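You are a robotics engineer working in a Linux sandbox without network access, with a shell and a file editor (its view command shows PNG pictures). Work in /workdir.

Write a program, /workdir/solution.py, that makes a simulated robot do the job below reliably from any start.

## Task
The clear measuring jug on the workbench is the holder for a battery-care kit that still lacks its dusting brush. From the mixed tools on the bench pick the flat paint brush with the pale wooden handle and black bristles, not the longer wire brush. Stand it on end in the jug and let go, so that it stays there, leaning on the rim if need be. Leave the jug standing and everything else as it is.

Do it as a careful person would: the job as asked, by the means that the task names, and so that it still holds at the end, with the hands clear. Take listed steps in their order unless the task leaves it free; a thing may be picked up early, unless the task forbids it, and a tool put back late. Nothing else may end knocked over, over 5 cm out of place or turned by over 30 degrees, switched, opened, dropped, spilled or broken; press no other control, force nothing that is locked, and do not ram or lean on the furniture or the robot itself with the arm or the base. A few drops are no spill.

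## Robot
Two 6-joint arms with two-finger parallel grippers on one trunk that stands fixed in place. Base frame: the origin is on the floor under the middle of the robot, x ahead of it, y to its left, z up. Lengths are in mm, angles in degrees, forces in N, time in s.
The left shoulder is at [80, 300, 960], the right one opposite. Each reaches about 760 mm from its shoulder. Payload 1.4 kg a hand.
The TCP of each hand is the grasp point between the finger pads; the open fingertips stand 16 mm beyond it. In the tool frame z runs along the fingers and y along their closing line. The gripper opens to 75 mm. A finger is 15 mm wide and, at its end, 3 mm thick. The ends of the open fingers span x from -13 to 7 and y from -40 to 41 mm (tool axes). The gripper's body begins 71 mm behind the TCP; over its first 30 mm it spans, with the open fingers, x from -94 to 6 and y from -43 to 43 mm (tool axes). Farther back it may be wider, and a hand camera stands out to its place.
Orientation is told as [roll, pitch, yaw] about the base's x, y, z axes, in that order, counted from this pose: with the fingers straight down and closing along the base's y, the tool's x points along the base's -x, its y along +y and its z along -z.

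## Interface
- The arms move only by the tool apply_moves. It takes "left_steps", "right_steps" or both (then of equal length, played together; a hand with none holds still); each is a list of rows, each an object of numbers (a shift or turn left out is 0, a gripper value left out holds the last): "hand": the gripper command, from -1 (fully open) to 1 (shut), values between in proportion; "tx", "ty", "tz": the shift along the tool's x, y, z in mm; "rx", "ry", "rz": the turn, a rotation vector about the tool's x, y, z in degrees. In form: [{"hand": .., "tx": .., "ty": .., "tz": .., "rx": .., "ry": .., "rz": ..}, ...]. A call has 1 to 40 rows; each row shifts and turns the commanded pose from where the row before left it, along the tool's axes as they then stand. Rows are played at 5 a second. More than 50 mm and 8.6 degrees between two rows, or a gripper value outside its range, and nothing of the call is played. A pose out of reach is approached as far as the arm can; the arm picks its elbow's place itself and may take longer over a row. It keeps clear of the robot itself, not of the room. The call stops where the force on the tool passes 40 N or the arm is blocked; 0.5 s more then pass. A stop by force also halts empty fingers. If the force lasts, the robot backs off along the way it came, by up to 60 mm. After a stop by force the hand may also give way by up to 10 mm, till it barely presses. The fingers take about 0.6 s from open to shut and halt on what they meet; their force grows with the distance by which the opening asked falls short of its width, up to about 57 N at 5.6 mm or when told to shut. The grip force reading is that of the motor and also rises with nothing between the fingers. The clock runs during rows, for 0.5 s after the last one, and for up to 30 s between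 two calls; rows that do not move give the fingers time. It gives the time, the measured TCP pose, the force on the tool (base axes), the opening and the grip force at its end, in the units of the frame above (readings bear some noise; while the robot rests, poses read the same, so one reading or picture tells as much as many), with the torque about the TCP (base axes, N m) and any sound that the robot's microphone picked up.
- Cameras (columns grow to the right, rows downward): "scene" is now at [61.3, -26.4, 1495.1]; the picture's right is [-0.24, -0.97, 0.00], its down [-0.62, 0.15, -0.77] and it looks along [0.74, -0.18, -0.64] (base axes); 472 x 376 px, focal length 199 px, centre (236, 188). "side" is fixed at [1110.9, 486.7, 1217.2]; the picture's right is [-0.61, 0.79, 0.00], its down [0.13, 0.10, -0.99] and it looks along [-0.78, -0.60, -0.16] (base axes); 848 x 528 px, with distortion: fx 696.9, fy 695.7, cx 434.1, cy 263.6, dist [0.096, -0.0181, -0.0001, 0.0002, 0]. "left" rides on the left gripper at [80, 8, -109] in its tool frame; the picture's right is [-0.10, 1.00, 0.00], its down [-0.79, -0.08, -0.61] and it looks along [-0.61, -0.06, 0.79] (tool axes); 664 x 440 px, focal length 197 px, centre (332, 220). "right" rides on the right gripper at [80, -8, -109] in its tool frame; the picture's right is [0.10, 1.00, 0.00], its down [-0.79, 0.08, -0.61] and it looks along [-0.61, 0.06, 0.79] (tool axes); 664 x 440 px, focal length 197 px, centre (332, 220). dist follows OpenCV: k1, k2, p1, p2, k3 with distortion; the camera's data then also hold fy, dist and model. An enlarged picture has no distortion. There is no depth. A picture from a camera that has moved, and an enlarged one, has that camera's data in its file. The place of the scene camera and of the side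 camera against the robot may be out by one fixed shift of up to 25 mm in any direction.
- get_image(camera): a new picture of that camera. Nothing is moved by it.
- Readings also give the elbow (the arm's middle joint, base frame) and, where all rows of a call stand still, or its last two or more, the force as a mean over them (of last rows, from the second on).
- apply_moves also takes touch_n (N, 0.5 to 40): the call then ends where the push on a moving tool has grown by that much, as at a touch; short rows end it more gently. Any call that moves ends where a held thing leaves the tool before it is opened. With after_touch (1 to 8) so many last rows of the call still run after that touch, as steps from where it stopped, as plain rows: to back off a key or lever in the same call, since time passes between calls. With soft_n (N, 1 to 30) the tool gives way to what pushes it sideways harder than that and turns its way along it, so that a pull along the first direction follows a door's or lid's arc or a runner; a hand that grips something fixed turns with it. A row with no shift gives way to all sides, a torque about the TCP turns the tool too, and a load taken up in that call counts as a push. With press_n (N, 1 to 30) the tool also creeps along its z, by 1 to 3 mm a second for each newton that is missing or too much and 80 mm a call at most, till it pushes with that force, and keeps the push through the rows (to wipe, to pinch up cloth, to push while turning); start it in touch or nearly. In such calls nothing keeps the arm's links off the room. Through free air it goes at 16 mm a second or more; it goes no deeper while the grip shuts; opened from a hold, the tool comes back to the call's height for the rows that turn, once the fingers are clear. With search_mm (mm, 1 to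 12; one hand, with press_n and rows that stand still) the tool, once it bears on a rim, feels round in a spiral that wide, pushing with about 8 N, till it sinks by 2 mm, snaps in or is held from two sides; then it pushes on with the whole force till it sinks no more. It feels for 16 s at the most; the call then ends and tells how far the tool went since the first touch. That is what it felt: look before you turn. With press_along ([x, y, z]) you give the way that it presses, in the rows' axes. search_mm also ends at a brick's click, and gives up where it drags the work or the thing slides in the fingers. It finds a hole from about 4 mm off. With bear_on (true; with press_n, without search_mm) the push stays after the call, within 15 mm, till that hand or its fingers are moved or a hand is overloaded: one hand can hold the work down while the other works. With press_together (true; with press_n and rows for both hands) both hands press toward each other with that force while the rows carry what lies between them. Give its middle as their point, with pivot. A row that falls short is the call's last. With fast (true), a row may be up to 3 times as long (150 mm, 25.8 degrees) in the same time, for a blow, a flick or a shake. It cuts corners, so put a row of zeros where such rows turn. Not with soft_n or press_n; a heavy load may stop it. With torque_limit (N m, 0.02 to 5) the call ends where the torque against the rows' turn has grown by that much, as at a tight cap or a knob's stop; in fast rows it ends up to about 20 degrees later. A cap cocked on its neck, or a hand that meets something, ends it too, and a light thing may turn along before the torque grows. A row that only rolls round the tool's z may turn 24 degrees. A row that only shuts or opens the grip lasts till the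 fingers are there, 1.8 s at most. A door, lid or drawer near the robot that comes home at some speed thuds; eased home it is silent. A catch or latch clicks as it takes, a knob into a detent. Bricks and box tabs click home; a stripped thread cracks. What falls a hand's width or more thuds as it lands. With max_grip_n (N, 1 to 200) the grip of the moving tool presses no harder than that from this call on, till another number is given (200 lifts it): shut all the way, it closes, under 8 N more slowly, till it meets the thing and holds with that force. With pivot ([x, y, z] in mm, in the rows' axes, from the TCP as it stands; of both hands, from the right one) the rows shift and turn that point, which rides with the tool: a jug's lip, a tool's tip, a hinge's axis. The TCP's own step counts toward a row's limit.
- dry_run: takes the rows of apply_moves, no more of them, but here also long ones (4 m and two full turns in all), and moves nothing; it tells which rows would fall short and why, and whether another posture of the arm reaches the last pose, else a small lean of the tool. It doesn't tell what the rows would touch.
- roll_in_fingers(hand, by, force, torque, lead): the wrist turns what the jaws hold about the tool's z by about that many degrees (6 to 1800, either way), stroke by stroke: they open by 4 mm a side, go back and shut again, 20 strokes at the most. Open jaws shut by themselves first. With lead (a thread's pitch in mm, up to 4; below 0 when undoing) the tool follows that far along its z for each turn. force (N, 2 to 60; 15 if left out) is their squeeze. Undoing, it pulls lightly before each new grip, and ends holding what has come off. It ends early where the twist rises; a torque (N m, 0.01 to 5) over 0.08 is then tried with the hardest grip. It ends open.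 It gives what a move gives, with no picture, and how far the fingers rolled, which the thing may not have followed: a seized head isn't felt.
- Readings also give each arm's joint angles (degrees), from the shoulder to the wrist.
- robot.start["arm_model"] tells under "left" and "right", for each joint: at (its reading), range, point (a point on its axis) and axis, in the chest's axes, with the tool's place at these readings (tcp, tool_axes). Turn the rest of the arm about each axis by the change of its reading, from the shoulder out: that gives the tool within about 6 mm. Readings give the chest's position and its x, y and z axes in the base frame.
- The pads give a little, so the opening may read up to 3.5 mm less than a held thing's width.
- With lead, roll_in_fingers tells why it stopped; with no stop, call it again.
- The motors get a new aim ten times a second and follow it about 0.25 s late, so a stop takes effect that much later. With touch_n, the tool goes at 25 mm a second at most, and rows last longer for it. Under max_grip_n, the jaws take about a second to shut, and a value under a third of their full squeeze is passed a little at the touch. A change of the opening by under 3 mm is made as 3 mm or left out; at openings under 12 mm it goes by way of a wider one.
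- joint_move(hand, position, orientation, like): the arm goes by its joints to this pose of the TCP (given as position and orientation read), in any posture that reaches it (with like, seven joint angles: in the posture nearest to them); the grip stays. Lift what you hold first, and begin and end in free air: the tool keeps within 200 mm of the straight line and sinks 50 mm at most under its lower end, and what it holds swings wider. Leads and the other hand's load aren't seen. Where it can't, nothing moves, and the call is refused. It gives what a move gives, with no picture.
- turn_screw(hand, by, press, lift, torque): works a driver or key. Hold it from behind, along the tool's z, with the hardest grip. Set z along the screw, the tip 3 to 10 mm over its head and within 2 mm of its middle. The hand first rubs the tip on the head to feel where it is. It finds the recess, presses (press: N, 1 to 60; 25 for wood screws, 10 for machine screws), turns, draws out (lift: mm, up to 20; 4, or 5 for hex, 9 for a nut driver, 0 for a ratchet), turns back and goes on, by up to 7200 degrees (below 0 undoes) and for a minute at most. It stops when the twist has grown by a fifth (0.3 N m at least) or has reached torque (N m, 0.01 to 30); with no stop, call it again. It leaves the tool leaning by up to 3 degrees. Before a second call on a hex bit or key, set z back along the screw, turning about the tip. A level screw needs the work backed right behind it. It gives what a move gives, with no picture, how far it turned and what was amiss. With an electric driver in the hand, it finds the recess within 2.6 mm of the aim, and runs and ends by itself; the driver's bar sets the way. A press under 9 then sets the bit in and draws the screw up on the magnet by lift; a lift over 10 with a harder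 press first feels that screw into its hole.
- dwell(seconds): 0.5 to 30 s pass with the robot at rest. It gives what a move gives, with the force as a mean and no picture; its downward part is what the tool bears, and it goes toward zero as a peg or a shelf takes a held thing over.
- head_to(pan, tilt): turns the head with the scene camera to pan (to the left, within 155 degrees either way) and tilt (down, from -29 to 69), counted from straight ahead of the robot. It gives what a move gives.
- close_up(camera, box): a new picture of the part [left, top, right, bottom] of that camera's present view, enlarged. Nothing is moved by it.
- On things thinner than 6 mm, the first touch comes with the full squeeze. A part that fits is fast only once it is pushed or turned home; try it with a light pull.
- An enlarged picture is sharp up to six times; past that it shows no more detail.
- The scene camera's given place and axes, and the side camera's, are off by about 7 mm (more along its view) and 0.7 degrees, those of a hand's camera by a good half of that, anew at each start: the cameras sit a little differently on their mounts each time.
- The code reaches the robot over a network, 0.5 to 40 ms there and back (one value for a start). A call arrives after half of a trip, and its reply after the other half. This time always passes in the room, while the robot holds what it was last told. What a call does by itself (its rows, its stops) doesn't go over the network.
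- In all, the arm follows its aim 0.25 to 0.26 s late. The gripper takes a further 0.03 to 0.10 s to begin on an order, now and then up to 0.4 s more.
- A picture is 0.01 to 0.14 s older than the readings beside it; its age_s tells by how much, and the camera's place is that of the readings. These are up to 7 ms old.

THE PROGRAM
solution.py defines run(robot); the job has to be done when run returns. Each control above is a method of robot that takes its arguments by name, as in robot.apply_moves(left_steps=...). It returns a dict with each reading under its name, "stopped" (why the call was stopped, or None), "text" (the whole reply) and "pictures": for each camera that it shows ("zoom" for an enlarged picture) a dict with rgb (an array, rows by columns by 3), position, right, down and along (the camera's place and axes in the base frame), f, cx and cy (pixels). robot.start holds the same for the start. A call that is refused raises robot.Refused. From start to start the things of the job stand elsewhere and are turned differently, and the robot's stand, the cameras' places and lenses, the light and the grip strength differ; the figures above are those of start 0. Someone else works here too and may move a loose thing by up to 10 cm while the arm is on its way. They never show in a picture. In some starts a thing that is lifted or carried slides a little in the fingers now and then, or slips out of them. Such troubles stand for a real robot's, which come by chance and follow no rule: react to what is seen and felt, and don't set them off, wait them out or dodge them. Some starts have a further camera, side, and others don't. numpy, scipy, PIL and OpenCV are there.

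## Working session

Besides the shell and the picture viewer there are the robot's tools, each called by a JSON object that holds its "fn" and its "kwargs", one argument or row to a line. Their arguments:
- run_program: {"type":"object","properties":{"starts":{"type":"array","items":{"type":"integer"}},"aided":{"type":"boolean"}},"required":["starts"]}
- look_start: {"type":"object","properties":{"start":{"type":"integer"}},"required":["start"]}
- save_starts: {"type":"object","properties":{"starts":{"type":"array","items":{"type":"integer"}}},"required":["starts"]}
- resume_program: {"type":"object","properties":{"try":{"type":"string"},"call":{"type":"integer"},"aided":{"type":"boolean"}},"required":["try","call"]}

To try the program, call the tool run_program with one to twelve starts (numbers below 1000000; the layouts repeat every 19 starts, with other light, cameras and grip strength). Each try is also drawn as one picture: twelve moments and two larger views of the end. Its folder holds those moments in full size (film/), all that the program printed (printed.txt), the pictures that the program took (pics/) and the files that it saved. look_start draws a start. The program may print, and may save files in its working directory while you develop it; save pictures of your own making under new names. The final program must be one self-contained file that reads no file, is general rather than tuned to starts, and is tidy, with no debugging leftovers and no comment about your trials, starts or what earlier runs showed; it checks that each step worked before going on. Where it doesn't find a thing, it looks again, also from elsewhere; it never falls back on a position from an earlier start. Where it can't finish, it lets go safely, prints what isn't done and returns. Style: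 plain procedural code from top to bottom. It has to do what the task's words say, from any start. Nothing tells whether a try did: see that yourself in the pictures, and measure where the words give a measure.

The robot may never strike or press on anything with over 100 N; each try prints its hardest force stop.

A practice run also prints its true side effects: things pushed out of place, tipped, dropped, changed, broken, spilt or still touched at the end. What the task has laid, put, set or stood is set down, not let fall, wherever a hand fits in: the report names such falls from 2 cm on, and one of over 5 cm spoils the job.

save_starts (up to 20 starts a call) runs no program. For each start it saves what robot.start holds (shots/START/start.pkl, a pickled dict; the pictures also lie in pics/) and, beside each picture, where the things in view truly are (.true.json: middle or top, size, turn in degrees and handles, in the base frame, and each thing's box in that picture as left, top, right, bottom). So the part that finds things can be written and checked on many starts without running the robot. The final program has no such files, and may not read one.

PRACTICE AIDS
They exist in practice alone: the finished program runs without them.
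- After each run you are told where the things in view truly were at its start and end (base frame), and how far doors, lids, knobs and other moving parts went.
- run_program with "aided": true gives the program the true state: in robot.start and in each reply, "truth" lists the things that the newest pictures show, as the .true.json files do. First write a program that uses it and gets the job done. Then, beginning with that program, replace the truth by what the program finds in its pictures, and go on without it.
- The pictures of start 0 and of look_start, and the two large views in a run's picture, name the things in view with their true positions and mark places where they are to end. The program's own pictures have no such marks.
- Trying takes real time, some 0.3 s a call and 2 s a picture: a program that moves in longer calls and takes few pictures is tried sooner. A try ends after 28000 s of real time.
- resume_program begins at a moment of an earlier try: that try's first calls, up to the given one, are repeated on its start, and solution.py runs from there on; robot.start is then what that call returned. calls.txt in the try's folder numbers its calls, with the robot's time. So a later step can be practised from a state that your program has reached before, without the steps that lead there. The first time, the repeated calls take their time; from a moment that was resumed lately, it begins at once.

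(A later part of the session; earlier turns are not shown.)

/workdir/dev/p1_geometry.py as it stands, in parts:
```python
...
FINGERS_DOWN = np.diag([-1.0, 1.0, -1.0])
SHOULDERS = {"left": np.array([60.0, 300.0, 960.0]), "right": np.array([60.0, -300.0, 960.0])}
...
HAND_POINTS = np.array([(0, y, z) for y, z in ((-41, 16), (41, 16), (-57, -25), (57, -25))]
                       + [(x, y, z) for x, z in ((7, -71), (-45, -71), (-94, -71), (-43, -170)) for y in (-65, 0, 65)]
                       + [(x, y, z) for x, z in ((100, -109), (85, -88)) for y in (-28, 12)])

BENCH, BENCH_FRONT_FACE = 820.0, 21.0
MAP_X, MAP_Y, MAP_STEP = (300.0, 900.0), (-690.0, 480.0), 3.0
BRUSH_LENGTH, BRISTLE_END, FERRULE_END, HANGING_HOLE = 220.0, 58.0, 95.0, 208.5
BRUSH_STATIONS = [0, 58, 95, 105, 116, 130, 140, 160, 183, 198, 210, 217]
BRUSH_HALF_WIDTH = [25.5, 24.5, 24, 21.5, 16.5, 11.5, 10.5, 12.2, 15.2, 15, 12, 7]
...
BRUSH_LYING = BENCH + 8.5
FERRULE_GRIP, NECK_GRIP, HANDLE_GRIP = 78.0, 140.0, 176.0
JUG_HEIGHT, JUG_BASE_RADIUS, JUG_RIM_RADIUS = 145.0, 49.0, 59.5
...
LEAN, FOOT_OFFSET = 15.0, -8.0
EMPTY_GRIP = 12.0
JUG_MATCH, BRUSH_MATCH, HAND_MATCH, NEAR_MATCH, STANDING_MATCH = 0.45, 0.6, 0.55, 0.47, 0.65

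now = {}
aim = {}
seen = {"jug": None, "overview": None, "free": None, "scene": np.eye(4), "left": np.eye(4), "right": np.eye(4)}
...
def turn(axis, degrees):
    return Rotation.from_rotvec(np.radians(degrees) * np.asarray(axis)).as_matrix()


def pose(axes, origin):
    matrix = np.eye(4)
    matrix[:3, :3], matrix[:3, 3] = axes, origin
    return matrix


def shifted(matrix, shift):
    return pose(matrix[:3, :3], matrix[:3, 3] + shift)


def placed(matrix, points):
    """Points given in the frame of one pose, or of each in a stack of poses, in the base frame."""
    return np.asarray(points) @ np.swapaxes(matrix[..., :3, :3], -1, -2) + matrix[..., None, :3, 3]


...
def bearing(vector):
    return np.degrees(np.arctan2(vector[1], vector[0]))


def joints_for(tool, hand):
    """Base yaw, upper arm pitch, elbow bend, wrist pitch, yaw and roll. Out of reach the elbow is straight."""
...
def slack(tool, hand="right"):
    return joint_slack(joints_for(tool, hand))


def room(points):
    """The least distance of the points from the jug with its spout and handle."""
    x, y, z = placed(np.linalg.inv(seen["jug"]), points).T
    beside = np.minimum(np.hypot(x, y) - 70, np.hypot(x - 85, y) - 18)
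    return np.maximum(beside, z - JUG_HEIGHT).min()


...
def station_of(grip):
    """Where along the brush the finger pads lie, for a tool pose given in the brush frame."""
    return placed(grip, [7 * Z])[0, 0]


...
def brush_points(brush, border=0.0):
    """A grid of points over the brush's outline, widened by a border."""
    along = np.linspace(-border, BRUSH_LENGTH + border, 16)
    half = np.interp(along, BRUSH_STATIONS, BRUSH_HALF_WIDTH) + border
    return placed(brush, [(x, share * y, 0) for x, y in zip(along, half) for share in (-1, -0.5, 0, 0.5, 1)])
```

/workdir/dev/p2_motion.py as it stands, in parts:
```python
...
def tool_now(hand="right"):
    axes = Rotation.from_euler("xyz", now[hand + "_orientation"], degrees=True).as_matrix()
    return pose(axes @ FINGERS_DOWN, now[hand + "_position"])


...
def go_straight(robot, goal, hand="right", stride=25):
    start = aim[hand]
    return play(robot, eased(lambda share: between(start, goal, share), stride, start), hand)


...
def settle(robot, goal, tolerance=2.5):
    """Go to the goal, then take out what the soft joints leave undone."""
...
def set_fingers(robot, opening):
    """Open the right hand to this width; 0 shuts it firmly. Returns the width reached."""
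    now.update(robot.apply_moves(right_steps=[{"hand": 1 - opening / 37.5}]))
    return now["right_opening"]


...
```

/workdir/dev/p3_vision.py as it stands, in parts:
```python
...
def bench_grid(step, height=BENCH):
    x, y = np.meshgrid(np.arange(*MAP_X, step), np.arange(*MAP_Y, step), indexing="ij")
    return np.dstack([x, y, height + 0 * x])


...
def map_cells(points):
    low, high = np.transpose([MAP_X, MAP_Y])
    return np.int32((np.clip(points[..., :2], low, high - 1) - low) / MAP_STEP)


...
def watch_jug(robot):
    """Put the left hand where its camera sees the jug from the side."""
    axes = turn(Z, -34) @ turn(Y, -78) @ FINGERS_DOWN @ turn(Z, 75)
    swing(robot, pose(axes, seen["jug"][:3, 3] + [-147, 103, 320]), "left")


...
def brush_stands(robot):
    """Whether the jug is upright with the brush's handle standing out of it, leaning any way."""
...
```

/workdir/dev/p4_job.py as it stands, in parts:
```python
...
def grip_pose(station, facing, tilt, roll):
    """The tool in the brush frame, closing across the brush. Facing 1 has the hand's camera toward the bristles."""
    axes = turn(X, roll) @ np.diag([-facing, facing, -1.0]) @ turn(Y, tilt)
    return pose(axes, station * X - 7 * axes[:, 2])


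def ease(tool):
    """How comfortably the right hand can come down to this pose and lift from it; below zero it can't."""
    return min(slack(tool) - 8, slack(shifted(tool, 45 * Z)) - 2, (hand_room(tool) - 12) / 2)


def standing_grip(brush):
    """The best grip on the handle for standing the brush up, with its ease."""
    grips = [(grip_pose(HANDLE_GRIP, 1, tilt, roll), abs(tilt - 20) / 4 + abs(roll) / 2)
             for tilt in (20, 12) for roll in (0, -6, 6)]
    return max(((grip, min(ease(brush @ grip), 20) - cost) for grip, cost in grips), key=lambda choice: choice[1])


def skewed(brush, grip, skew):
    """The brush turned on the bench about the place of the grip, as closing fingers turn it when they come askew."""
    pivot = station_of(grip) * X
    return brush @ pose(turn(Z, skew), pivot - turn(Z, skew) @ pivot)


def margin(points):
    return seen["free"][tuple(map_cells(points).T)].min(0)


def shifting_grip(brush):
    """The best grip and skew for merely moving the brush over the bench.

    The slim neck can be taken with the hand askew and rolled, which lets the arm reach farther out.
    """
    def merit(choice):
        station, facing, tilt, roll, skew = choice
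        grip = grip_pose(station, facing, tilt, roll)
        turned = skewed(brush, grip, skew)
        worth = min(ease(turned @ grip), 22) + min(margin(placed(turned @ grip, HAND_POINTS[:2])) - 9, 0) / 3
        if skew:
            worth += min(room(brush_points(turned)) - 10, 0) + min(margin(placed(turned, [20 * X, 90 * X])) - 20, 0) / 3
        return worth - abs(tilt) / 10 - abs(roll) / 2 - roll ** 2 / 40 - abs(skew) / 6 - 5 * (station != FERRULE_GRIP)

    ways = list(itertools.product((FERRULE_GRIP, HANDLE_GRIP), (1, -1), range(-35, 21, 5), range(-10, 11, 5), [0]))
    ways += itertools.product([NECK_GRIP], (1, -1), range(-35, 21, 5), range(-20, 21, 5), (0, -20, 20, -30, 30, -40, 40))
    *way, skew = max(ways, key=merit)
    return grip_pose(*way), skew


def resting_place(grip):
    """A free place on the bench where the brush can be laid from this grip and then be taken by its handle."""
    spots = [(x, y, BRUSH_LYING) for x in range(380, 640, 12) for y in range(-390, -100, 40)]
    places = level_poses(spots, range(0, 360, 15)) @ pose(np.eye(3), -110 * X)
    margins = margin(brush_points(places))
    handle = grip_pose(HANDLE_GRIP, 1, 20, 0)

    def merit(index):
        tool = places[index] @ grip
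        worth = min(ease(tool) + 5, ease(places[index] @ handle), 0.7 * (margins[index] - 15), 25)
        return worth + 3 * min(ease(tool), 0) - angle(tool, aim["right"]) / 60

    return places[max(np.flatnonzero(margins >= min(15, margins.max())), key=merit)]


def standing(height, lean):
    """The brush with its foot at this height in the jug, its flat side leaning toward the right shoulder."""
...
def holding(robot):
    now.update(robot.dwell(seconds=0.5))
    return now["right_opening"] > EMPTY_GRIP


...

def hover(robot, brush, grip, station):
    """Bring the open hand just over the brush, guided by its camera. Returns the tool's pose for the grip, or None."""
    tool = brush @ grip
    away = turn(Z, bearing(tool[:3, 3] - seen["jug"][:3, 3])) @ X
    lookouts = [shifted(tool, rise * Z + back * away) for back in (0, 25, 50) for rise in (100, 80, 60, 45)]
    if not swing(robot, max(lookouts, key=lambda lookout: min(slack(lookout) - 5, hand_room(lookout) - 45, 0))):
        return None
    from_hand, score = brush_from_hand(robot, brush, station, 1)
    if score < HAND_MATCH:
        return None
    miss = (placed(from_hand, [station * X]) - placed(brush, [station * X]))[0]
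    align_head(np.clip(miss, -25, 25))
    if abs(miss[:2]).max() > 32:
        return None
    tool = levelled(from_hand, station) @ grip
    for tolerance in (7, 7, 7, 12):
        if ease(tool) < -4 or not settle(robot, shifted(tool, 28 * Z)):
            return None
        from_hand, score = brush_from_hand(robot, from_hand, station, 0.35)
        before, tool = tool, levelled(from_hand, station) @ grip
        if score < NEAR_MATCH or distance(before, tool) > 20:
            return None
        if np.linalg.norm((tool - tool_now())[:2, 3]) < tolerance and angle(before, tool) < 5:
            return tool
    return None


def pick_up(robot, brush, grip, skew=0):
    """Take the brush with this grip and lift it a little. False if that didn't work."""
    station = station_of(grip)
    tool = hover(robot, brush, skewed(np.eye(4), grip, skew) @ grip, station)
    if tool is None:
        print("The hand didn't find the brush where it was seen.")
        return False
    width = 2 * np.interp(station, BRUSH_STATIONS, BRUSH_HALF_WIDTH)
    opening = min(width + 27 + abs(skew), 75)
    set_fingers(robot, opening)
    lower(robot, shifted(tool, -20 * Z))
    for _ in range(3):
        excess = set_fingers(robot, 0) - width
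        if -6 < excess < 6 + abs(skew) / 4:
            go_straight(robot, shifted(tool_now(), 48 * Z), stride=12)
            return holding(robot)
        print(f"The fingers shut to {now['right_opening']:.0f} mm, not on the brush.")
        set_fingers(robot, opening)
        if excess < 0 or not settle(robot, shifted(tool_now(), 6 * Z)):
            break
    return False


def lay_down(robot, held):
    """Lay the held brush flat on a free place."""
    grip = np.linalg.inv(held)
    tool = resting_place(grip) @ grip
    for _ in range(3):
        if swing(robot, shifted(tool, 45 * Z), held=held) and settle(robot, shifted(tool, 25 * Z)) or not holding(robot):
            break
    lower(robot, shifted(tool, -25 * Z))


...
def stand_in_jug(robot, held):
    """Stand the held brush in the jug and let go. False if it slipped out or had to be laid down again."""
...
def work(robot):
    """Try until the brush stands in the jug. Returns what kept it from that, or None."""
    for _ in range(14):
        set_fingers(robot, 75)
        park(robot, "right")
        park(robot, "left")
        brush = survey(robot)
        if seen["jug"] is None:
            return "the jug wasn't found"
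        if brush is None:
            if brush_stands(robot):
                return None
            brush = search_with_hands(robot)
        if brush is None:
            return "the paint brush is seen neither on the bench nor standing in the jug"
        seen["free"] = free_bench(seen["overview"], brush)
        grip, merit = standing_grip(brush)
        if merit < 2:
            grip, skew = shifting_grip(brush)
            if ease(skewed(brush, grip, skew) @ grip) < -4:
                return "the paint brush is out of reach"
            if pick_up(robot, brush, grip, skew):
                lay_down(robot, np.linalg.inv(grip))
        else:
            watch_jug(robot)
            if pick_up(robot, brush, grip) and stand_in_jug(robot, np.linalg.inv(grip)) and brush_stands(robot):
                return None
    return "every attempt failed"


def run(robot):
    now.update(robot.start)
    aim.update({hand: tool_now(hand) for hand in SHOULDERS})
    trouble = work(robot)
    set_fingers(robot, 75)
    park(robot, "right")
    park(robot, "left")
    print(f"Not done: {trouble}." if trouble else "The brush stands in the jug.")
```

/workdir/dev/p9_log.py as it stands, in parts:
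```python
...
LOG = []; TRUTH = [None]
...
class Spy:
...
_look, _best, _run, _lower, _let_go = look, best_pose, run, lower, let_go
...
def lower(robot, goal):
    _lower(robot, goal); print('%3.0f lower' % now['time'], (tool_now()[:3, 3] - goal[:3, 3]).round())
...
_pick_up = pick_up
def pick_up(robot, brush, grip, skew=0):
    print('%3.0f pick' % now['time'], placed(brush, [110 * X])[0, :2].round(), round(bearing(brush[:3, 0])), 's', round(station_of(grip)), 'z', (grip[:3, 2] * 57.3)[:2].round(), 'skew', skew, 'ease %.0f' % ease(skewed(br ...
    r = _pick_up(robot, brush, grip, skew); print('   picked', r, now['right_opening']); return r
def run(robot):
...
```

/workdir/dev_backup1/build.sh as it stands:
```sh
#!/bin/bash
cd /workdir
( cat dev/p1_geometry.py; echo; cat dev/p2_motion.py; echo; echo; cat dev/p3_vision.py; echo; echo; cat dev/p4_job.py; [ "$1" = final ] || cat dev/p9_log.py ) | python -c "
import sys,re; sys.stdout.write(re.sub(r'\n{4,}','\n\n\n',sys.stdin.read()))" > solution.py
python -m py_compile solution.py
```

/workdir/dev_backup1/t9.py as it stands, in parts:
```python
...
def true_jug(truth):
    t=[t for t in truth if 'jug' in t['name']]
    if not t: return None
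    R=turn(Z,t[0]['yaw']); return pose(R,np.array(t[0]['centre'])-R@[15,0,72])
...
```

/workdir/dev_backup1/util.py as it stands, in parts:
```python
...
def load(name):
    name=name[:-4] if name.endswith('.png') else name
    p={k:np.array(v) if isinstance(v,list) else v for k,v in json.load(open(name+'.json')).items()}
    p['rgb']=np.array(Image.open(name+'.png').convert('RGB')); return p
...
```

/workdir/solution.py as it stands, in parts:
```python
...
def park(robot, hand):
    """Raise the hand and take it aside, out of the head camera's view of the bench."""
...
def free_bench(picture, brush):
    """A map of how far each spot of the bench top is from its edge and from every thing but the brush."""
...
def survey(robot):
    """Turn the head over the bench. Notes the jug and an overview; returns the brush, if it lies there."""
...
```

{"fn": "run_program", "kwargs": {
  "starts": [4,13,11,16],
  "aided": true
}}

```text
start 4: the program crashed; ended at 172 s after 134 calls; force stops 0; side effects: none; picture: runs/018_start4/film.png
truly, at the start (base frame, mm): paint brush middle [577.0, -230.0, 828.0], turned 82.0 degrees; measuring jug middle [580.0, 85.0, 892.0], turned -90.0 degrees; cross screwdriver middle [470.0, 170.0, 835.0], turned -90.0 degrees; insulating tape middle [610.0, 250.0, 829.0], turned -90.0 degrees; insulating tape middle [580.0, 100.0, 833.0], turned -90.0 degrees; wing nut of the left red link clamp middle [698.0, 270.0, 827.0], turned to 0.0 degrees (shut 0.0, open 180.0); right bench drawer middle [641.0, -387.0, 701.0], slid to 0.0 (shut 0.0, open 360.0); right red link clamp middle [715.0, -261.0, 827.0], turned 90.0 degrees; left red link clamp middle [715.0, 241.0, 827.0], turned -90.0 degrees; middle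 bench drawer middle [641.0, 180.0, 701.0], slid to 0.0 (shut 0.0, open 360.0); wing nut of the black inverter clamp middle [723.0, -349.0, 827.0], turned to 0.0 degrees (shut 0.0, open 180.0); wing nut of the right red link clamp middle [732.0, -291.0, 828.0], turned to -0.0 degrees (shut 0.0, open 180.0); black inverter clamp middle [740.0, -379.0, 827.0], turned -90.0 degrees; wing nut of the left black link clamp middle [768.0, 270.0, 827.0], turned to 0.0 degrees (shut 0.0, open 180.0); right black link clamp middle [785.0, -261.0, 827.0], turned 90.0 degrees; multimeter dial middle [785.0, 365.0, 861.0], turned to 0.0 degrees (shut -50.0, open 50.0)
truly, at the end (base frame, mm): paint brush middle [692.0, -259.0, 828.0], turned 96.0 degrees; measuring jug middle [580.0, 85.0, 892.0], turned -90.0 degrees; cross screwdriver middle [470.0, 170.0, 835.0], turned -90.0 degrees; insulating tape middle [610.0, 250.0, 829.0], turned -90.0 degrees; wing nut of the black inverter clamp middle [725.0, -349.0, 827.0], turned to 0.0 degrees (shut 0.0, open 180.0); right bench drawer middle [641.0, -387.0, 701.0], slid to 0.0 (shut 0.0, open 360.0); black inverter clamp middle [741.0, -379.0, 827.0], turned -91.0 degrees; wing nut of the left red link clamp middle [698.0, 270.0, 827.0], turned to 0.0 degrees (shut 0.0, open 180.0); right red link clamp middle [724.0, -261.0, 827.0], turned 92.0 degrees; wing nut of the right red link clamp middle [742.0, -290.0, 827.0], turned to 0.0 degrees (shut 0.0, open 180.0); left red link clamp middle [715.0, 241.0, 827.0], turned -90.0 degrees; multimeter dial middle [785.0, 365.0, 861.0], turned to 0.0 degrees (shut -50.0, open 50.0); insulating tape middle [580.0, 100.0, 833.0], turned -90.0 degrees
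truly, parts that move: wing nut of the left red link clamp turns from 0 (shut) to 180 (open) degrees: 0 at the start, 0 to 0 on the way, 0 at the end; right bench drawer slides from 0 (shut) to 360 (open) mm: 0 at the start, 0 to 0 on the way, 0 at the end; middle bench drawer slides from 0 (shut) to 360 (open) mm: 0 at the start, 0 to 0 on the way, 0 at the end; wing nut of the black inverter clamp turns from 0 (shut) to 180 (open) degrees: 0 at the start, 0 to 0 on the way, 0 at the end; wing nut of the right red link clamp turns from 0 (shut) to 180 (open) degrees: -0 at the start, -0 to -0 on the way, 0 at the end; wing nut of the left black link clamp turns from 0 (shut) to 180 (open) degrees: 0 at the start, 0 to 0 on the way, 0 at the end; multimeter dial turns from -50 (shut) to 50 (open) degrees: 0 at the start, 0 to 0 on the way, 0 at the end; wing nut of the right black link clamp turns from 0 (shut) to 180 (open) degrees: -0 at the start, -0 to -0 on the way, -0 at the end
 10 pick [ 574. -243.] -97 s 140 z [-33.  16.] skew -30 ease 54 62/76/74
 20 from_hand 0.70 d[-10   6  13   1   4   2]
 23 from_hand 0.61 d[ 0 -3 -2  1  0  1]
 29 lower [ 0.  0. 32.]
The fingers shut to 0 mm, not on the brush.
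   picked False 74.4
 39 pick [ 627. -244.] -109 s 140 z [-33.  16.] skew -20 ease 53 61/77/75
 52 from_hand 0.70 d[ 0 -2 12  1  5  2]
 55 from_hand 0.57 d[ 1 -1 -1  1  0  1]
 60 lower [ 1. -0. 32.]
The fingers shut to 0 mm, not on the brush.
   picked False 67.7
 71 pick [ 652. -253.] -105 s 140 z [-33.  16.] skew -20 ease 41 62/77/75
 84 from_hand 0.73 d[ 1  1 12  3  5  2]
 87 from_hand 0.58 d[ 3 -2 -1  0 -1 -1]
 93 lower [ 1.  0. 31.]
The fingers shut to 0 mm, not on the brush.
   picked False 67.7
104 pick [ 673. -259.] -102 s 140 z [-33.  16.] skew -30 ease 32 62/76/76
118 from_hand 0.76 d[ 1 -1 13  0  5  3]
122 from_hand 0.66 d[ 4 -2 -1  1 -1  0]
127 lower [ 2.  0. 34.]
The fingers shut to 0 mm, not on the brush.
   picked False 74.9
137 pick [ 685. -264.] -94 s 140 z [-33.  16.] skew -40 ease 24 62/77/75
151 from_hand 0.76 d[ 0  0 15  0  4  3]
154 from_hand 0.74 d[ 4 -2 -2  1  0  1]
160 lower [ 5.  0. 37.]
The fingers shut to 0 mm, not on the brush.
   picked False 74.4
Traceback (most recent call last):
  File "solution.py", line 935, in run
    try: _run(Spy(robot))
         ~~~~^^^^^^^^^^^^
  File "solution.py", line 863, in run
    trouble = work(robot)
  File "solution.py", line 848, in work
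    grip, skew = shifting_grip(brush)
    ^^^^^^^^^^
TypeError: cannot unpack non-iterable NoneType object

start 13: the program crashed; ended at 80 s after 62 calls; force stops 0; side effects: none; picture: runs/018_start13/film.png
truly, at the start (base frame, mm): paint brush middle [572.0, -137.0, 828.0], turned -82.0 degrees; measuring jug middle [580.0, 85.0, 892.0], turned -90.0 degrees; cross screwdriver middle [470.0, 170.0, 835.0], turned -90.0 degrees; insulating tape middle [610.0, 250.0, 829.0], turned -90.0 degrees; insulating tape middle [580.0, 100.0, 833.0], turned -90.0 degrees; wing nut of the left red link clamp middle [698.0, 270.0, 827.0], turned to 0.0 degrees (shut 0.0, open 180.0); right bench drawer middle [641.0, -387.0, 701.0], slid to 0.0 (shut 0.0, open 360.0); right red link clamp middle [715.0, -261.0, 827.0], turned 90.0 degrees; left red link clamp middle [715.0, 241.0, 827.0], turned -90.0 degrees; middle bench drawer middle [641.0, 180.0, 701.0], slid to 0.0 (shut 0.0, open 360.0); wing nut of the black inverter clamp middle [723.0, -349.0, 827.0], turned to 0.0 degrees (shut 0.0, open 180.0); wing nut of the right red link clamp middle [732.0, -291.0, 828.0], turned to -0.0 degrees (shut 0.0, open 180.0); black inverter clamp middle [740.0, -379.0, 827.0], turned -90.0 degrees; right black link clamp middle [785.0, -261.0, 827.0], turned 90.0 degrees; multimeter dial middle [785.0, 365.0, 861.0], turned to 0.0 degrees (shut -50.0, open 50.0); left black link clamp middle [785.0, 241.0, 827.0], turned -90.0 degrees
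truly, at the end (base frame, mm): paint brush middle [644.0, -110.0, 828.0], turned -94.0 degrees; measuring jug middle [580.0, 85.0, 892.0], turned -90.0 degrees; cross screwdriver middle [470.0, 170.0, 835.0], turned -90.0 degrees; insulating tape middle [610.0, 250.0, 829.0], turned -90.0 degrees; wing nut of the black inverter clamp middle [723.0, -349.0, 827.0], turned to 0.0 degrees (shut 0.0, open 180.0); black inverter clamp middle [740.0, -379.0, 827.0], turned -90.0 degrees; right bench drawer middle [641.0, -387.0, 701.0], slid to 0.0 (shut 0.0, open 360.0); wing nut of the left red link clamp middle [698.0, 270.0, 827.0], turned to 0.0 degrees (shut 0.0, open 180.0); right red link clamp middle [715.0, -261.0, 827.0], turned 90.0 degrees; wing nut of the right red link clamp middle [732.0, -291.0, 828.0], turned to -0.0 degrees (shut 0.0, open 180.0); left red link clamp middle [715.0, 241.0, 827.0], turned -90.0 degrees; multimeter dial middle [785.0, 365.0, 861.0], turned to 0.0 degrees (shut -50.0, open 50.0); insulating tape middle [580.0, 100.0, 833.0], turned -90.0 degrees
truly, parts that move: wing nut of the left red link clamp turns from 0 (shut) to 180 (open) degrees: 0 at the start, 0 to 0 on the way, 0 at the end; right bench drawer slides from 0 (shut) to 360 (open) mm: 0 at the start, 0 to 0 on the way, 0 at the end; middle bench drawer slides from 0 (shut) to 360 (open) mm: 0 at the start, 0 to 0 on the way, 0 at the end; wing nut of the black inverter clamp turns from 0 (shut) to 180 (open) degrees: 0 at the start, 0 to 0 on the way, 0 at the end; wing nut of the right red link clamp turns from 0 (shut) to 180 (open) degrees: -0 at the start, -0 to -0 on the way, -0 at the end; multimeter dial turns from -50 (shut) to 50 (open) degrees: 0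 at the start, 0 to 0 on the way, 0 at the end; wing nut of the right black link clamp turns from 0 (shut) to 180 (open) degrees: -0 at the start, -0 to -0 on the way, -0 at the end
 10 pick [ 560. -138.] 98 s 140 z [ 33. -12.] skew -40 ease 25 61/75/75
 21 from_hand 0.73 d[  5 -19  12   1  -2   0]
 24 from_hand 0.47 d[-8 -6  1  0 -1 -3]
 26 from_hand 0.54 d[-42   8   1   0  -1  -2]
The hand didn't find the brush where it was seen.
   picked False 74.9
 34 pick [ 634. -103.] 98 s 140 z [ 33. -16.] skew -20 ease 13 61/75/75
 51 from_hand 0.72 d[ 2 -4 12  0 -2  0]
 54 from_hand 0.73 d[-4  6  1  0  0 -1]
 58 from_hand 0.74 d[-1 -1  0  0 -1  1]
 65 lower [ 0.  0. 33.]
The fingers shut to 0 mm, not on the brush.
   picked False 68.4
Traceback (most recent call last):
  File "solution.py", line 935, in run
    try: _run(Spy(robot))
         ~~~~^^^^^^^^^^^^
  File "solution.py", line 863, in run
    trouble = work(robot)
  File "solution.py", line 848, in work
    grip, skew = shifting_grip(brush)
    ^^^^^^^^^^
TypeError: cannot unpack non-iterable NoneType object

start 11: the program ran to its end; ended at 120 s after 88 calls; force stops 0; side effects: none; picture: runs/018_start11/film.png
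truly, at the start (base frame, mm): paint brush middle [561.0, -103.0, 828.0], turned -90.0 degrees; measuring jug middle [580.0, 135.0, 892.0], turned -90.0 degrees; cross screwdriver middle [470.0, 220.0, 835.0], turned -90.0 degrees; insulating tape middle [610.0, 300.0, 829.0], turned -90.0 degrees; insulating tape middle [580.0, 150.0, 833.0], turned -90.0 degrees; right bench drawer middle [641.0, -337.0, 701.0], slid to 0.0 (shut 0.0, open 360.0); middle bench drawer middle [641.0, 230.0, 701.0], slid to 0.0 (shut 0.0, open 360.0); left red link clamp middle [715.0, 291.0, 827.0], turned -90.0 degrees; wing nut of the black inverter clamp middle [723.0, -299.0, 827.0], turned to 0.0 degrees (shut 0.0, open 180.0); right red link clamp middle [715.0, -211.0, 827.0], turned 90.0 degrees; wing nut of the right red link clamp middle [732.0, -241.0, 828.0], turned to -0.0 degrees (shut 0.0, open 180.0); black inverter clamp middle [740.0, -329.0, 827.0], turned -90.0 degrees; left black link clamp middle [785.0, 291.0, 827.0], turned -90.0 degrees; right black link clamp middle [785.0, -211.0, 827.0], turned 90.0 degrees; wing nut of the right black link clamp middle [802.0, -241.0, 828.0], turned to -0.0 degrees (shut 0.0, open 180.0); red link cable middle [723.0, 40.0, 826.0]
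truly, at the end (base frame, mm): paint brush middle [516.0, -305.0, 828.0], turned -91.0 degrees; measuring jug middle [580.0, 135.0, 892.0], turned -90.0 degrees; cross screwdriver middle [470.0, 220.0, 835.0], turned -90.0 degrees; insulating tape middle [610.0, 300.0, 829.0], turned -90.0 degrees; insulating tape middle [580.0, 150.0, 833.0], turned -90.0 degrees; left red link clamp middle [715.0, 291.0, 827.0], turned -90.0 degrees; wing nut of the black inverter clamp middle [723.0, -299.0, 827.0], turned to 0.0 degrees (shut 0.0, open 180.0); black inverter clamp middle [740.0, -329.0, 827.0], turned -90.0 degrees; right bench drawer middle [641.0, -337.0, 701.0], slid to 0.0 (shut 0.0, open 360.0); multimeter dial middle [785.0, 415.0, 861.0], turned to 0.0 degrees (shut -50.0, open 50.0); wing nut of the right red link clamp middle [732.0, -241.0, 828.0], turned to -0.0 degrees (shut 0.0, open 180.0); right red link clamp middle [715.0, -211.0, 827.0], turned 90.0 degrees
truly, parts that move: right bench drawer slides from 0 (shut) to 360 (open) mm: 0 at the start, 0 to 0 on the way, 0 at the end; middle bench drawer slides from 0 (shut) to 360 (open) mm: 0 at the start, 0 to 0 on the way, 0 at the end; wing nut of the black inverter clamp turns from 0 (shut) to 180 (open) degrees: 0 at the start, 0 to 0 on the way, 0 at the end; wing nut of the right red link clamp turns from 0 (shut) to 180 (open) degrees: -0 at the start, -0 to -0 on the way, -0 at the end; wing nut of the right black link clamp turns from 0 (shut) to 180 (open) degrees: -0 at the start, -0 to -0 on the way, -0 at the end; multimeter dial turns from -50 (shut) to 50 (open) degrees: 0 at the start, 0 to 0 on the way, 0 at the end; wing nut of the left red link clamp turns from 0 (shut) to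 180 (open) degrees: 0 at the start, 0 to 0 on the way, 0 at the end; wing nut of the left black link clamp turns from 0 (shut) to 180 (open) degrees: 0 at the start, 0 to 0 on the way, 0 at the end
 10 pick [ 561. -103.] 91 s 140 z [ 33. -16.] skew -20 ease 37 67/82/76
 22 from_hand 0.70 d[-1  1 -9  1  1  0]
 25 from_hand 0.70 d[ 1 -1  2  0  0  1]
 30 lower [-0. -0. 39.]
The fingers shut to 0 mm, not on the brush.
   picked False 67.9
 40 pick [ 571. -104.] 79 s 140 z [ 33. -16.] skew -20 ease 31 66/82/78
 53 from_hand 0.71 d[ 0  1 -9  0  0  1]
 56 from_hand 0.71 d[ 0 -1  1  0  2  0]
 60 lower [ 0. -0. 38.]
The fingers shut to 0 mm, not on the brush.
   picked False 67.9
 71 pick [ 579. -107.] 71 s 78 z [33. -8.] skew 0 ease 47 66/82/78
 84 from_hand 0.77 d[-2  1 -5  1  2  2]
 87 from_hand 0.74 d[ 0 -1  0  0  1  0]
 93 lower [-1.  0. 33.]
   picked True 50.2
held true [ 544. -209.  863.] [17.8 54.4 -1.8] nominal [ 543. -214.  868.] [17.  54.7 -0.3]
110 lower [ 2.  1. 31.]
laid [ 514. -415.  828.] [ 0.9 57.3  0. ]

start 16: the program crashed; ended at 135 s after 98 calls; force stops 0; side effects: none; picture: runs/018_start16/film.png
truly, at the start (base frame, mm): paint brush middle [557.0, -177.0, 828.0], turned -113.0 degrees; measuring jug middle [630.0, 85.0, 892.0], turned -90.0 degrees; cross screwdriver middle [520.0, 170.0, 835.0], turned -90.0 degrees; insulating tape middle [660.0, 250.0, 829.0], turned -90.0 degrees; insulating tape middle [630.0, 100.0, 833.0], turned -90.0 degrees; right bench drawer middle [691.0, -387.0, 701.0], slid to 0.0 (shut 0.0, open 360.0); middle bench drawer middle [691.0, 180.0, 701.0], slid to 0.0 (shut 0.0, open 360.0); left red link clamp middle [765.0, 241.0, 827.0], turned -90.0 degrees; right red link clamp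 middle [765.0, -261.0, 827.0], turned 90.0 degrees; wing nut of the black inverter clamp middle [773.0, -349.0, 827.0], turned to 0.0 degrees (shut 0.0, open 180.0); wing nut of the right red link clamp middle [782.0, -291.0, 828.0], turned to -0.0 degrees (shut 0.0, open 180.0); black inverter clamp middle [790.0, -379.0, 827.0], turned -90.0 degrees; multimeter dial middle [835.0, 365.0, 861.0], turned to 0.0 degrees (shut -50.0, open 50.0); left black link clamp middle [835.0, 241.0, 827.0], turned -90.0 degrees; right black link clamp middle [835.0, -261.0, 827.0], turned 90.0 degrees
truly, at the end (base frame, mm): paint brush middle [684.0, -206.0, 828.0], turned -111.0 degrees; measuring jug middle [630.0, 85.0, 892.0], turned -90.0 degrees; cross screwdriver middle [520.0, 170.0, 835.0], turned -90.0 degrees; insulating tape middle [660.0, 250.0, 829.0], turned -90.0 degrees; wing nut of the black inverter clamp middle [773.0, -349.0, 827.0], turned to 0.0 degrees (shut 0.0, open 180.0); right bench drawer middle [691.0, -387.0, 701.0], slid to 0.0 (shut 0.0, open 360.0)
truly, parts that move: right bench drawer slides from 0 (shut) to 360 (open) mm: 0 at the start, 0 to 0 on the way, 0 at the end; middle bench drawer slides from 0 (shut) to 360 (open) mm: 0 at the start, 0 to 0 on the way, 0 at the end; wing nut of the black inverter clamp turns from 0 (shut) to 180 (open) degrees: 0 at the start, 0 to 0 on the way, 0 at the end; wing nut of the right red link clamp turns from 0 (shut) to 180 (open) degrees: -0 at the start, -0 to -0 on the way, -0 at the end; multimeter dial turns from -50 (shut) to 50 (open) degrees: 0 at the start, 0 to 0 on the way, 0 at the end; wing nut of the left red link clamp turns from 0 (shut) to 180 (open) degrees: 0 at the start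, 0 to 0 on the way, 0 at the end; wing nut of the right black link clamp turns from 0 (shut) to 180 (open) degrees: -0 at the start, -0 to -0 on the way, -0 at the end
 10 pick [ 574. -171.] 66 s 78 z [33. -8.] skew 0 ease 54 63/75/77
 21 from_hand 0.71 d[-19  17  -4   2   0   1]
 24 from_hand 0.71 d[ 12 -69  -5   1  -1   1]
The hand didn't find the brush where it was seen.
   picked False 75.0
 33 pick [ 611. -197.] 67 s 78 z [33. -8.] skew 0 ease 40 63/76/76
 47 from_hand 0.75 d[ 0  0 -4  2  0  1]
 50 from_hand 0.71 d[ 1 -4 -2  0  1  0]
 56 lower [ 1.  0. 33.]
The fingers shut to 0 mm, not on the brush.
   picked False 74.8
 67 pick [ 658. -204.] 79 s 140 z [ 33. -16.] skew -30 ease 28 63/76/72
 81 from_hand 0.68 d[ 3 -1 -9  1 -2  1]
 85 from_hand 0.71 d[-1 -5 -1  1  1  0]
 89 lower [-2.  1. 39.]
The fingers shut to 0 mm, not on the brush.
   picked False 74.9
 99 pick [ 667. -203.] 74 s 140 z [ 33. -16.] skew -20 ease 21 63/76/73
114 from_hand 0.66 d[-1 -3 -3  1  0  1]
117 from_hand 0.70 d[-3 -2 -5  0  0  0]
122 lower [ 1.  1. 36.]
The fingers shut to 0 mm, not on the brush.
   picked False 67.8
Traceback (most recent call last):
  File "solution.py", line 935, in run
    try: _run(Spy(robot))
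         ~~~~^^^^^^^^^^^^
  File "solution.py", line 863, in run
    trouble = work(robot)
  File "solution.py", line 848, in work
    grip, skew = shifting_grip(brush)
    ^^^^^^^^^^
TypeError: cannot unpack non-iterable NoneType object
```

```bash
cd /workdir; python - <<'E'
def sub(p,a,b):
    s=open(p).read(); assert s.count(a)==1,(p,a,s.count(a)); open(p,'w').write(s.replace(a,b))
p='dev/p4_job.py'; s=open(p).read(); a=s.index('def standing_grip'); b=s.index('def resting_place')
s=s[:a]+'''def margin(points):
    """The least distance of the points from the bench's edge and from the other things on it."""
    return seen["free"][tuple(map_cells(points).T)].min(0)


def standing_grip(brush):
    """The best grip on the handle for standing the brush up, with its merit."""
    grips = [(grip_pose(HANDLE_GRIP, 1, tilt, roll), abs(tilt - 20) / 4 + abs(roll) / 2)
             for tilt in (20, 12) for roll in (0, -6, 6)]
    return max(((grip, min(ease(brush @ grip), 20) - cost) for grip, cost in grips), key=lambda choice: choice[1])


def shifting_grip(brush):
    """The best grip for merely moving the brush over the bench."""
    def merit(way):
        station, _, tilt, roll = way
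        tool = brush @ grip_pose(*way)
        worth = min(ease(tool), 22) + min(margin(placed(tool, HAND_POINTS[:2])) - 9, 0) / 3
        return worth - abs(tilt) / 10 - abs(roll) - 5 * (station != FERRULE_GRIP)

    return grip_pose(*max(itertools.product((FERRULE_GRIP, HANDLE_GRIP), (1, -1), range(-35, 21, 5), (0, -5, 5)), key=merit))


def raking_pose(brush):
    """The tool in the brush frame with its fingertips on the bench behind the brush, and the pull that draws it nearer."""
    toward = (HANDY_SPOT - placed(brush, [110 * X])[0]) @ brush[:3, 1]
    behind = -np.sign(toward) * brush[:3, 1]
    choices = []
    for station, yaw, lean in itertools.product((FERRULE_GRIP, NECK, HANDLE_GRIP), range(-60, 61, 15), range(0, 36, 5)):
        spot = placed(brush, [station * X])[0]
        axes = turn(Z, bearing(spot - SHOULDERS["right"]) + yaw) @ turn(Y, -lean) @ FINGERS_DOWN
        tips = FINGERTIPS @ axes.T
        gap = np.interp(station, BRUSH_STATIONS, BRUSH_HALF_WIDTH) + 8 - (tips @ behind).min()
        tool = pose(axes, spot + gap * behind + (BENCH - BRUSH_LYING - tips[:, 2].min()) * Z)
        worth = min(ease(tool), 20) + min(margin(placed(tool, FINGERTIPS)) - 6, 0)
        choices.append((tool, worth - lean / 5 - abs(yaw) / 15 - 4 * (station != NECK)))
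    return np.linalg.inv(brush) @ max(choices, key=lambda choice: choice[1])[0], -min(abs(toward), 80) * behind


'''+s[b:]
a=s.index('def pick_up'); b=s.index('def lay_down')
s=s[:a]+'''def draw_nearer(robot, brush, rake, pull):
    """Set the fingertips down behind the brush and slide it over the bench."""
    tool = hover(robot, brush, rake)
    if tool is not None:
        set_fingers(robot, RAKE_OPENING)
        lower(robot, shifted(tool, -20 * Z))
        go_straight(robot, shifted(aim["right"], pull), stride=8)
        go_straight(robot, shifted(tool_now(), 45 * Z))


def pick_up(robot, brush, grip):
    """Take the brush with this grip and lift it a little. False if that didn't work."""
    tool = hover(robot, brush, grip)
    if tool is None:
        return False
    width = 2 * np.interp(station_of(grip), BRUSH_STATIONS, BRUSH_HALF_WIDTH)
    opening = min(width + 27, 75)
    set_fingers(robot, opening)
    lower(robot, shifted(tool, -20 * Z))
    for _ in range(3):
        excess = set_fingers(robot, 0) - width
        if abs(excess) < 6:
            go_straight(robot, shifted(tool_now(), 48 * Z), stride=12)
            return holding(robot)
        print(f"The fingers shut to {now['right_opening']:.0f} mm, not on the brush.")
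        set_fingers(robot, opening)
        if excess < 0 or not settle(robot, shifted(tool_now(), 6 * Z)):
            break
    return False


'''+s[b:]
s=s.replace('''def hover(robot, brush, grip, station):''','''def hover(robot, brush, grip):''').replace('''    tool = brush @ grip
    away =''','''    station, tool = station_of(grip), brush @ grip
    away =''')
a=s.index('        grip, merit = standing_grip(brush)'); b=s.index('    return "every attempt failed"')
s=s[:a]+'''        grip, merit = standing_grip(brush)
        if merit >= 2:
            watch_jug(robot)
            if pick_up(robot, brush, grip) and stand_in_jug(robot, np.linalg.inv(grip)) and brush_stands(robot):
                return None
            continue
        grip = shifting_grip(brush)
        rake, pull = raking_pose(brush)
        if ease(brush @ grip) < min(ease(brush @ rake), 6) and np.linalg.norm(pull) > 30:
            draw_nearer(robot, brush, rake, pull)
        elif ease(brush @ grip) < -4:
            return "the paint brush is out of reach"
        elif pick_up(robot, brush, grip):
            lay_down(robot, np.linalg.inv(grip))
'''+s[b:]
open(p,'w').write(s)
sub('dev/p1_geometry.py','FERRULE_GRIP, NECK_GRIP, HANDLE_GRIP = 78.0, 140.0, 176.0','FERRULE_GRIP, NECK, HANDLE_GRIP = 78.0, 140.0, 176.0')
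sub('dev/p1_geometry.py','''
BENCH, BENCH_FRONT_FACE''','''RAKE_OPENING = 16.0
FINGERTIPS = np.array(list(itertools.product((7, -13), (-12, 12), (16, -4))))

BENCH, BENCH_FRONT_FACE''')
sub('dev/p1_geometry.py','''EMPTY_GRIP = 12.0
''','''EMPTY_GRIP = 12.0
HANDY_SPOT = np.array([540.0, -280.0, BENCH])
''')
sub('dev/p3_vision.py','NECK_GRIP','NECK')
p='dev/p9_log.py'; s=open(p).read()
s=s.replace("def pick_up(robot, brush, grip, skew=0):","def pick_up(robot, brush, grip):").replace("'skew', skew, 'ease %.0f' % ease(skewed(brush, grip, skew) @ grip)","'ease %.0f' % ease(brush @ grip)").replace("_pick_up(robot, brush, grip, skew)","_pick_up(robot, brush, grip)")
s=s.replace("def run(robot):","""_draw = draw_nearer
def draw_nearer(robot, brush, rake, pull):
    print('%3.0f rake' % now['time'], placed(brush, [110 * X])[0, :2].round(), round(bearing(brush[:3, 0])), placed(rake, [16 * Z])[0].round(), 'z', (rake[:3, 2] * 57.3)[:2].round(), 'ease %.0f' % ease(brush @ rake), pull.round())
    _draw(robot, brush, rake, pull)
def run(robot):""")
open(p,'w').write(s)
E
dev/build.sh; cat > dev/t22.py <<'E'
__name__='lib'
exec(open('dev/t9.py').read()); exec(open('dev/p4_job.py').read())
import json
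rng=np.random.default_rng(1); G=bench_grid(3); from collections import Counter; C=Counter()
def decide(B):
    if standing_grip(B)[1]>=2: return 'stand',0,0
    g=shifting_grip(B); r,pull=raking_pose(B)
    if ease(B@g)<min(ease(B@r),6) and np.linalg.norm(pull)>30: return ('rake' if ease(B@r)>=-4 else 'rakeOUT'),ease(B@g),ease(B@r)
    return ('OUT' if ease(B@g)<-4 else 'shift'),ease(B@g),ease(B@r)
for s in range(19):
    T=json.load(open(glob.glob(f'shots/{s}/**/*scene.true.json',recursive=True)[0])); T=T if isinstance(T,list) else T.get('things',T)
    seen['jug']=J=true_jug(T); jx,jy=J[:2,3]; b=[t for t in T if t['name']=='paint brush'][0]; c0=np.array(b['centre']); h=bearing(np.array(b['handles'][0])-c0)
    seen['free']=np.maximum(np.minimum(np.minimum(G[...,0]-(jx-150),jx+135-G[...,0]),np.hypot(G[...,0]-jx,G[...,1]-jy+20)-80),0)
    mk=lambda c:pose(turn(Z,h),[*c[:2],828.5])@pose(np.eye(3),-110*X)
    d0=decide(mk(c0)); out=[]
    for a in range(0,360,30):
      for r in (60,100):
        c=c0+r*turn(Z,a)@X; B=mk(c); P=brush_points(B)
        if P[:,0].min()<jx-165 or P[:,0].max()>jx+135 or room(P)<-5: continue
        d=decide(B); C[d[0]]+=1
        if 'OUT' in d[0] or d[0]=='rake' and d[2]<6 or d[0]=='shift' and d[1]<6: out.append('%s(%d,%d e%.0f r%.0f)'%(d[0],*c[:2],d[1],d[2]))
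    print(s,round(h),d0[0],'%.0f'%d0[1],*out)
print(C)
E
time python dev/t22.py
```

```text
0 -11 shift 24
1 172 shift 20 rake(601,-67 e-4 r-4) rakeOUT(571,-19 e-14 r-8)
2 19 shift 9 OUT(529,-80 e-5 r-5)
3 162 shift 23
4 -98 stand 0 OUT(663,-180 e-20 r-20) OUT(663,-280 e-20 r-20)
5 49 shift 25
6 -21 shift 8 shift(535,-38 e5 r-4) OUT(505,-30 e-7 r-9)
7 2 shift 26 shift(552,-23 e0 r-7) rake(502,-10 e1 r4)
8 -13 shift 23
9 -126 shift 22
10 63 shift 23 OUT(656,-145 e-5 r-20) shift(656,-245 e-2 r-20)
11 90 shift 23 OUT(621,-103 e-20 r-20) OUT(661,-103 e-20 r-20) OUT(612,-73 e-20 r-20) OUT(647,-53 e-20 r-20) OUT(647,-153 e-20 r-20)
12 20 shift 26
13 98 rake 0 OUT(632,-137 e-20 r-20) OUT(672,-137 e-20 r-20) OUT(623,-107 e-20 r-20) OUT(658,-87 e-20 r-20) OUT(658,-187 e-20 r-20)
14 125 stand 0
15 54 shift 23
16 67 shift 24 OUT(657,-177 e-7 r-20) shift(643,-127 e2 r-20) rake(643,-227 e2 r3)
17 163 shift 28
18 -109 stand 0
Counter({'shift': 174, 'stand': 45, 'rake': 21, 'OUT': 16, 'rakeOUT': 1})
real	0m16.969s
user	0m16.153s
sys	0m0.103s
```

```bash
cd /workdir; python - <<'E'
__name__='lib'
exec(open('dev/t9.py').read()); exec(open('dev/p4_job.py').read())
for lean in range(0,56,5):
    A=turn(Y,-lean)@FINGERS_DOWN; tips=FINGERTIPS@A.T; z=BENCH-tips[:,2].min(); o=[]
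    for need in (20,12):
        rs=[r for r in range(400,800,2) if slack(pose(A,[60+r,-300,z]))>=need-12 and slack(pose(A,[60+r,-300,z+45]))>=(2 if need==20 else 0)]; o.append(max(rs))
    print(lean,o,'lowest hand point',(HAND_POINTS[4:]@A.T)[:,2].min()+z-BENCH)
seen['jug']=pose(turn(Z,-90),[580,100,820]); G=bench_grid(3); seen['free']=np.ones(G.shape[:2])*50
B=pose(turn(Z,-98),[663,-280,828.5])@pose(np.eye(3),-110*X); r,p=raking_pose(B); print(B@r,joints_for(B@r,'right'),p)
E
```

```text
0 [462, 464] lowest hand point 87.0
5 [482, 484] lowest hand point 86.66893873398192
10 [504, 504] lowest hand point 85.6782745120621
15 [526, 526] lowest hand point 80.26840041606647
20 [548, 548] lowest hand point 71.05046138233229
25 [570, 570] lowest hand point 61.29178543603712
30 [592, 594] lowest hand point 51.0666419935817
35 [614, 616] lowest hand point 40.452850570673604
40 [636, 638] lowest hand point 29.53118852882369
45 [658, 658] lowest hand point 18.38477631085027
50 [678, 678] lowest hand point 7.098444844119854
55 [696, 696] lowest hand point -4.484085574995447
[[  -1.     0.     0.   685.5]
 [   0.     1.     0.  -313.5]
 [   0.     0.    -1.   836. ]
 [   0.     0.     0.     1. ]] [ -1.2  10.2   0.  100.2   0.   -0.3] [-79.2  11.1  -0. ]
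```

```bash
cd /workdir; python - <<'E'
def sub(p,a,b):
    s=open(p).read(); assert s.count(a)==1,(p,a,s.count(a)); open(p,'w').write(s.replace(a,b))
p='dev/p4_job.py'; s=open(p).read(); a=s.index('def raking_pose'); b=s.index('def resting_place')
s=s[:a]+'''def sliding_touch(brush):
    """The tool in the brush frame with its fingertips on top of the brush. It can lean out farther than for a grip."""
    choices = []
    for station, yaw, lean in itertools.product((35, 60, 80, 105, HANDLE_GRIP), range(-75, 76, 15), range(0, 51, 5)):
        spot = placed(brush, [(station, 0, 8)])[0]
        axes = turn(Z, bearing(spot - SHOULDERS["right"]) + yaw) @ turn(Y, -lean) @ FINGERS_DOWN
        tool = pose(axes, spot - axes @ FINGERTIP)
        choices.append((tool, min(ease(tool), 20) - lean / 5 - abs(yaw) / 15 - abs(station - 80) / 10))
    return np.linalg.inv(brush) @ max(choices, key=lambda choice: choice[1])[0]


'''+s[b:]
a=s.index('def draw_nearer'); b=s.index('def pick_up')
s=s[:a]+'''def draw_nearer(robot, brush, touch):
    """Press the fingertips lightly on the brush and slide it over the bench, toward where it is easy to take."""
    tool = hover(robot, brush, touch)
    if tool is None:
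        return
    pull = (HANDY_SPOT - tool[:3, 3]) * [1, 1, 0]
    pull *= min(1, 100 / np.linalg.norm(pull))
    set_fingers(robot, 16)
    lower(robot, shifted(tool, -20 * Z))
    go_straight(robot, shifted(aim["right"], pull - 6 * Z), stride=8)
    go_straight(robot, shifted(tool_now(), 45 * Z))


'''+s[b:]
a=s.index('        grip = shifting_grip(brush)'); b=s.index('    return "every attempt failed"')
s=s[:a]+'''        grip, touch = shifting_grip(brush), sliding_touch(brush)
        if max(ease(brush @ grip), ease(brush @ touch)) < -4:
            return "the paint brush is out of reach"
        if ease(brush @ grip) < min(ease(brush @ touch), 6):
            draw_nearer(robot, brush, touch)
        elif pick_up(robot, brush, grip):
            lay_down(robot, np.linalg.inv(grip))
'''+s[b:]
open(p,'w').write(s)
sub('dev/p1_geometry.py','''RAKE_OPENING = 16.0
FINGERTIPS = np.array(list(itertools.product((7, -13), (-12, 12), (16, -4))))
''','''FINGERTIP = np.array([5.0, 0.0, 16.0])
''')
p='dev/p9_log.py'; s=open(p).read(); a=s.index('def draw_nearer'); b=s.index('def run(robot)')
s=s[:a]+'''def draw_nearer(robot, brush, touch):
    print('%3.0f slide' % now['time'], placed(brush, [110 * X])[0, :2].round(), round(bearing(brush[:3, 0])), 's', round(placed(touch, [FINGERTIP])[0, 0]), 'lean %.0f' % np.degrees(np.arccos(-touch[2, 2])), 'ease %.0f' % ease(brush @ touch))
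    _draw(robot, brush, touch)
'''+s[b:]
open(p,'w').write(s)
p='dev/t22.py'; s=open(p).read()
s=s.replace("r,pull=raking_pose(B)","r=sliding_touch(B)").replace(" and np.linalg.norm(pull)>30","")
open(p,'w').write(s)
E
dev/build.sh; python dev/t22.py
cat >> solution.py <<'E'

_work = work
def work(robot):
    park(robot, 'right'); park(robot, 'left'); brush = survey(robot); seen["free"] = free_bench(seen["overview"], brush)
    global HANDY_SPOT
    keep = HANDY_SPOT; touch = sliding_touch(shifted(brush, 85 * X)); HANDY_SPOT = (brush @ touch)[:3, 3] + 85 * X
    draw_nearer(robot, brush, touch); HANDY_SPOT = keep
    return _work(robot)
_pu = pick_up
def pick_up(robot, brush, grip):
    print('would pick', placed(brush, [110 * X])[0, :2].round(), round(bearing(brush[:3, 0])), ease(brush @ grip)); raise SystemExit
def run(robot):
    try: _run(Spy(robot))
    except SystemExit: park(robot, 'right')
    finally: pickle.dump(LOG, open('log.pkl', 'wb'))
E
```

```text
0 -11 shift 24
1 172 shift 20
2 19 shift 9
3 162 shift 23
4 -98 stand 0
5 49 shift 25
6 -21 shift 8
7 2 shift 26
8 -13 shift 23
9 -126 shift 22
10 63 shift 23
11 90 shift 23
12 20 shift 26
13 98 rake 0
14 125 stand 0
15 54 shift 23
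16 67 shift 24
17 163 shift 28
18 -109 stand 0
Counter({'shift': 170, 'stand': 45, 'rake': 42})
```

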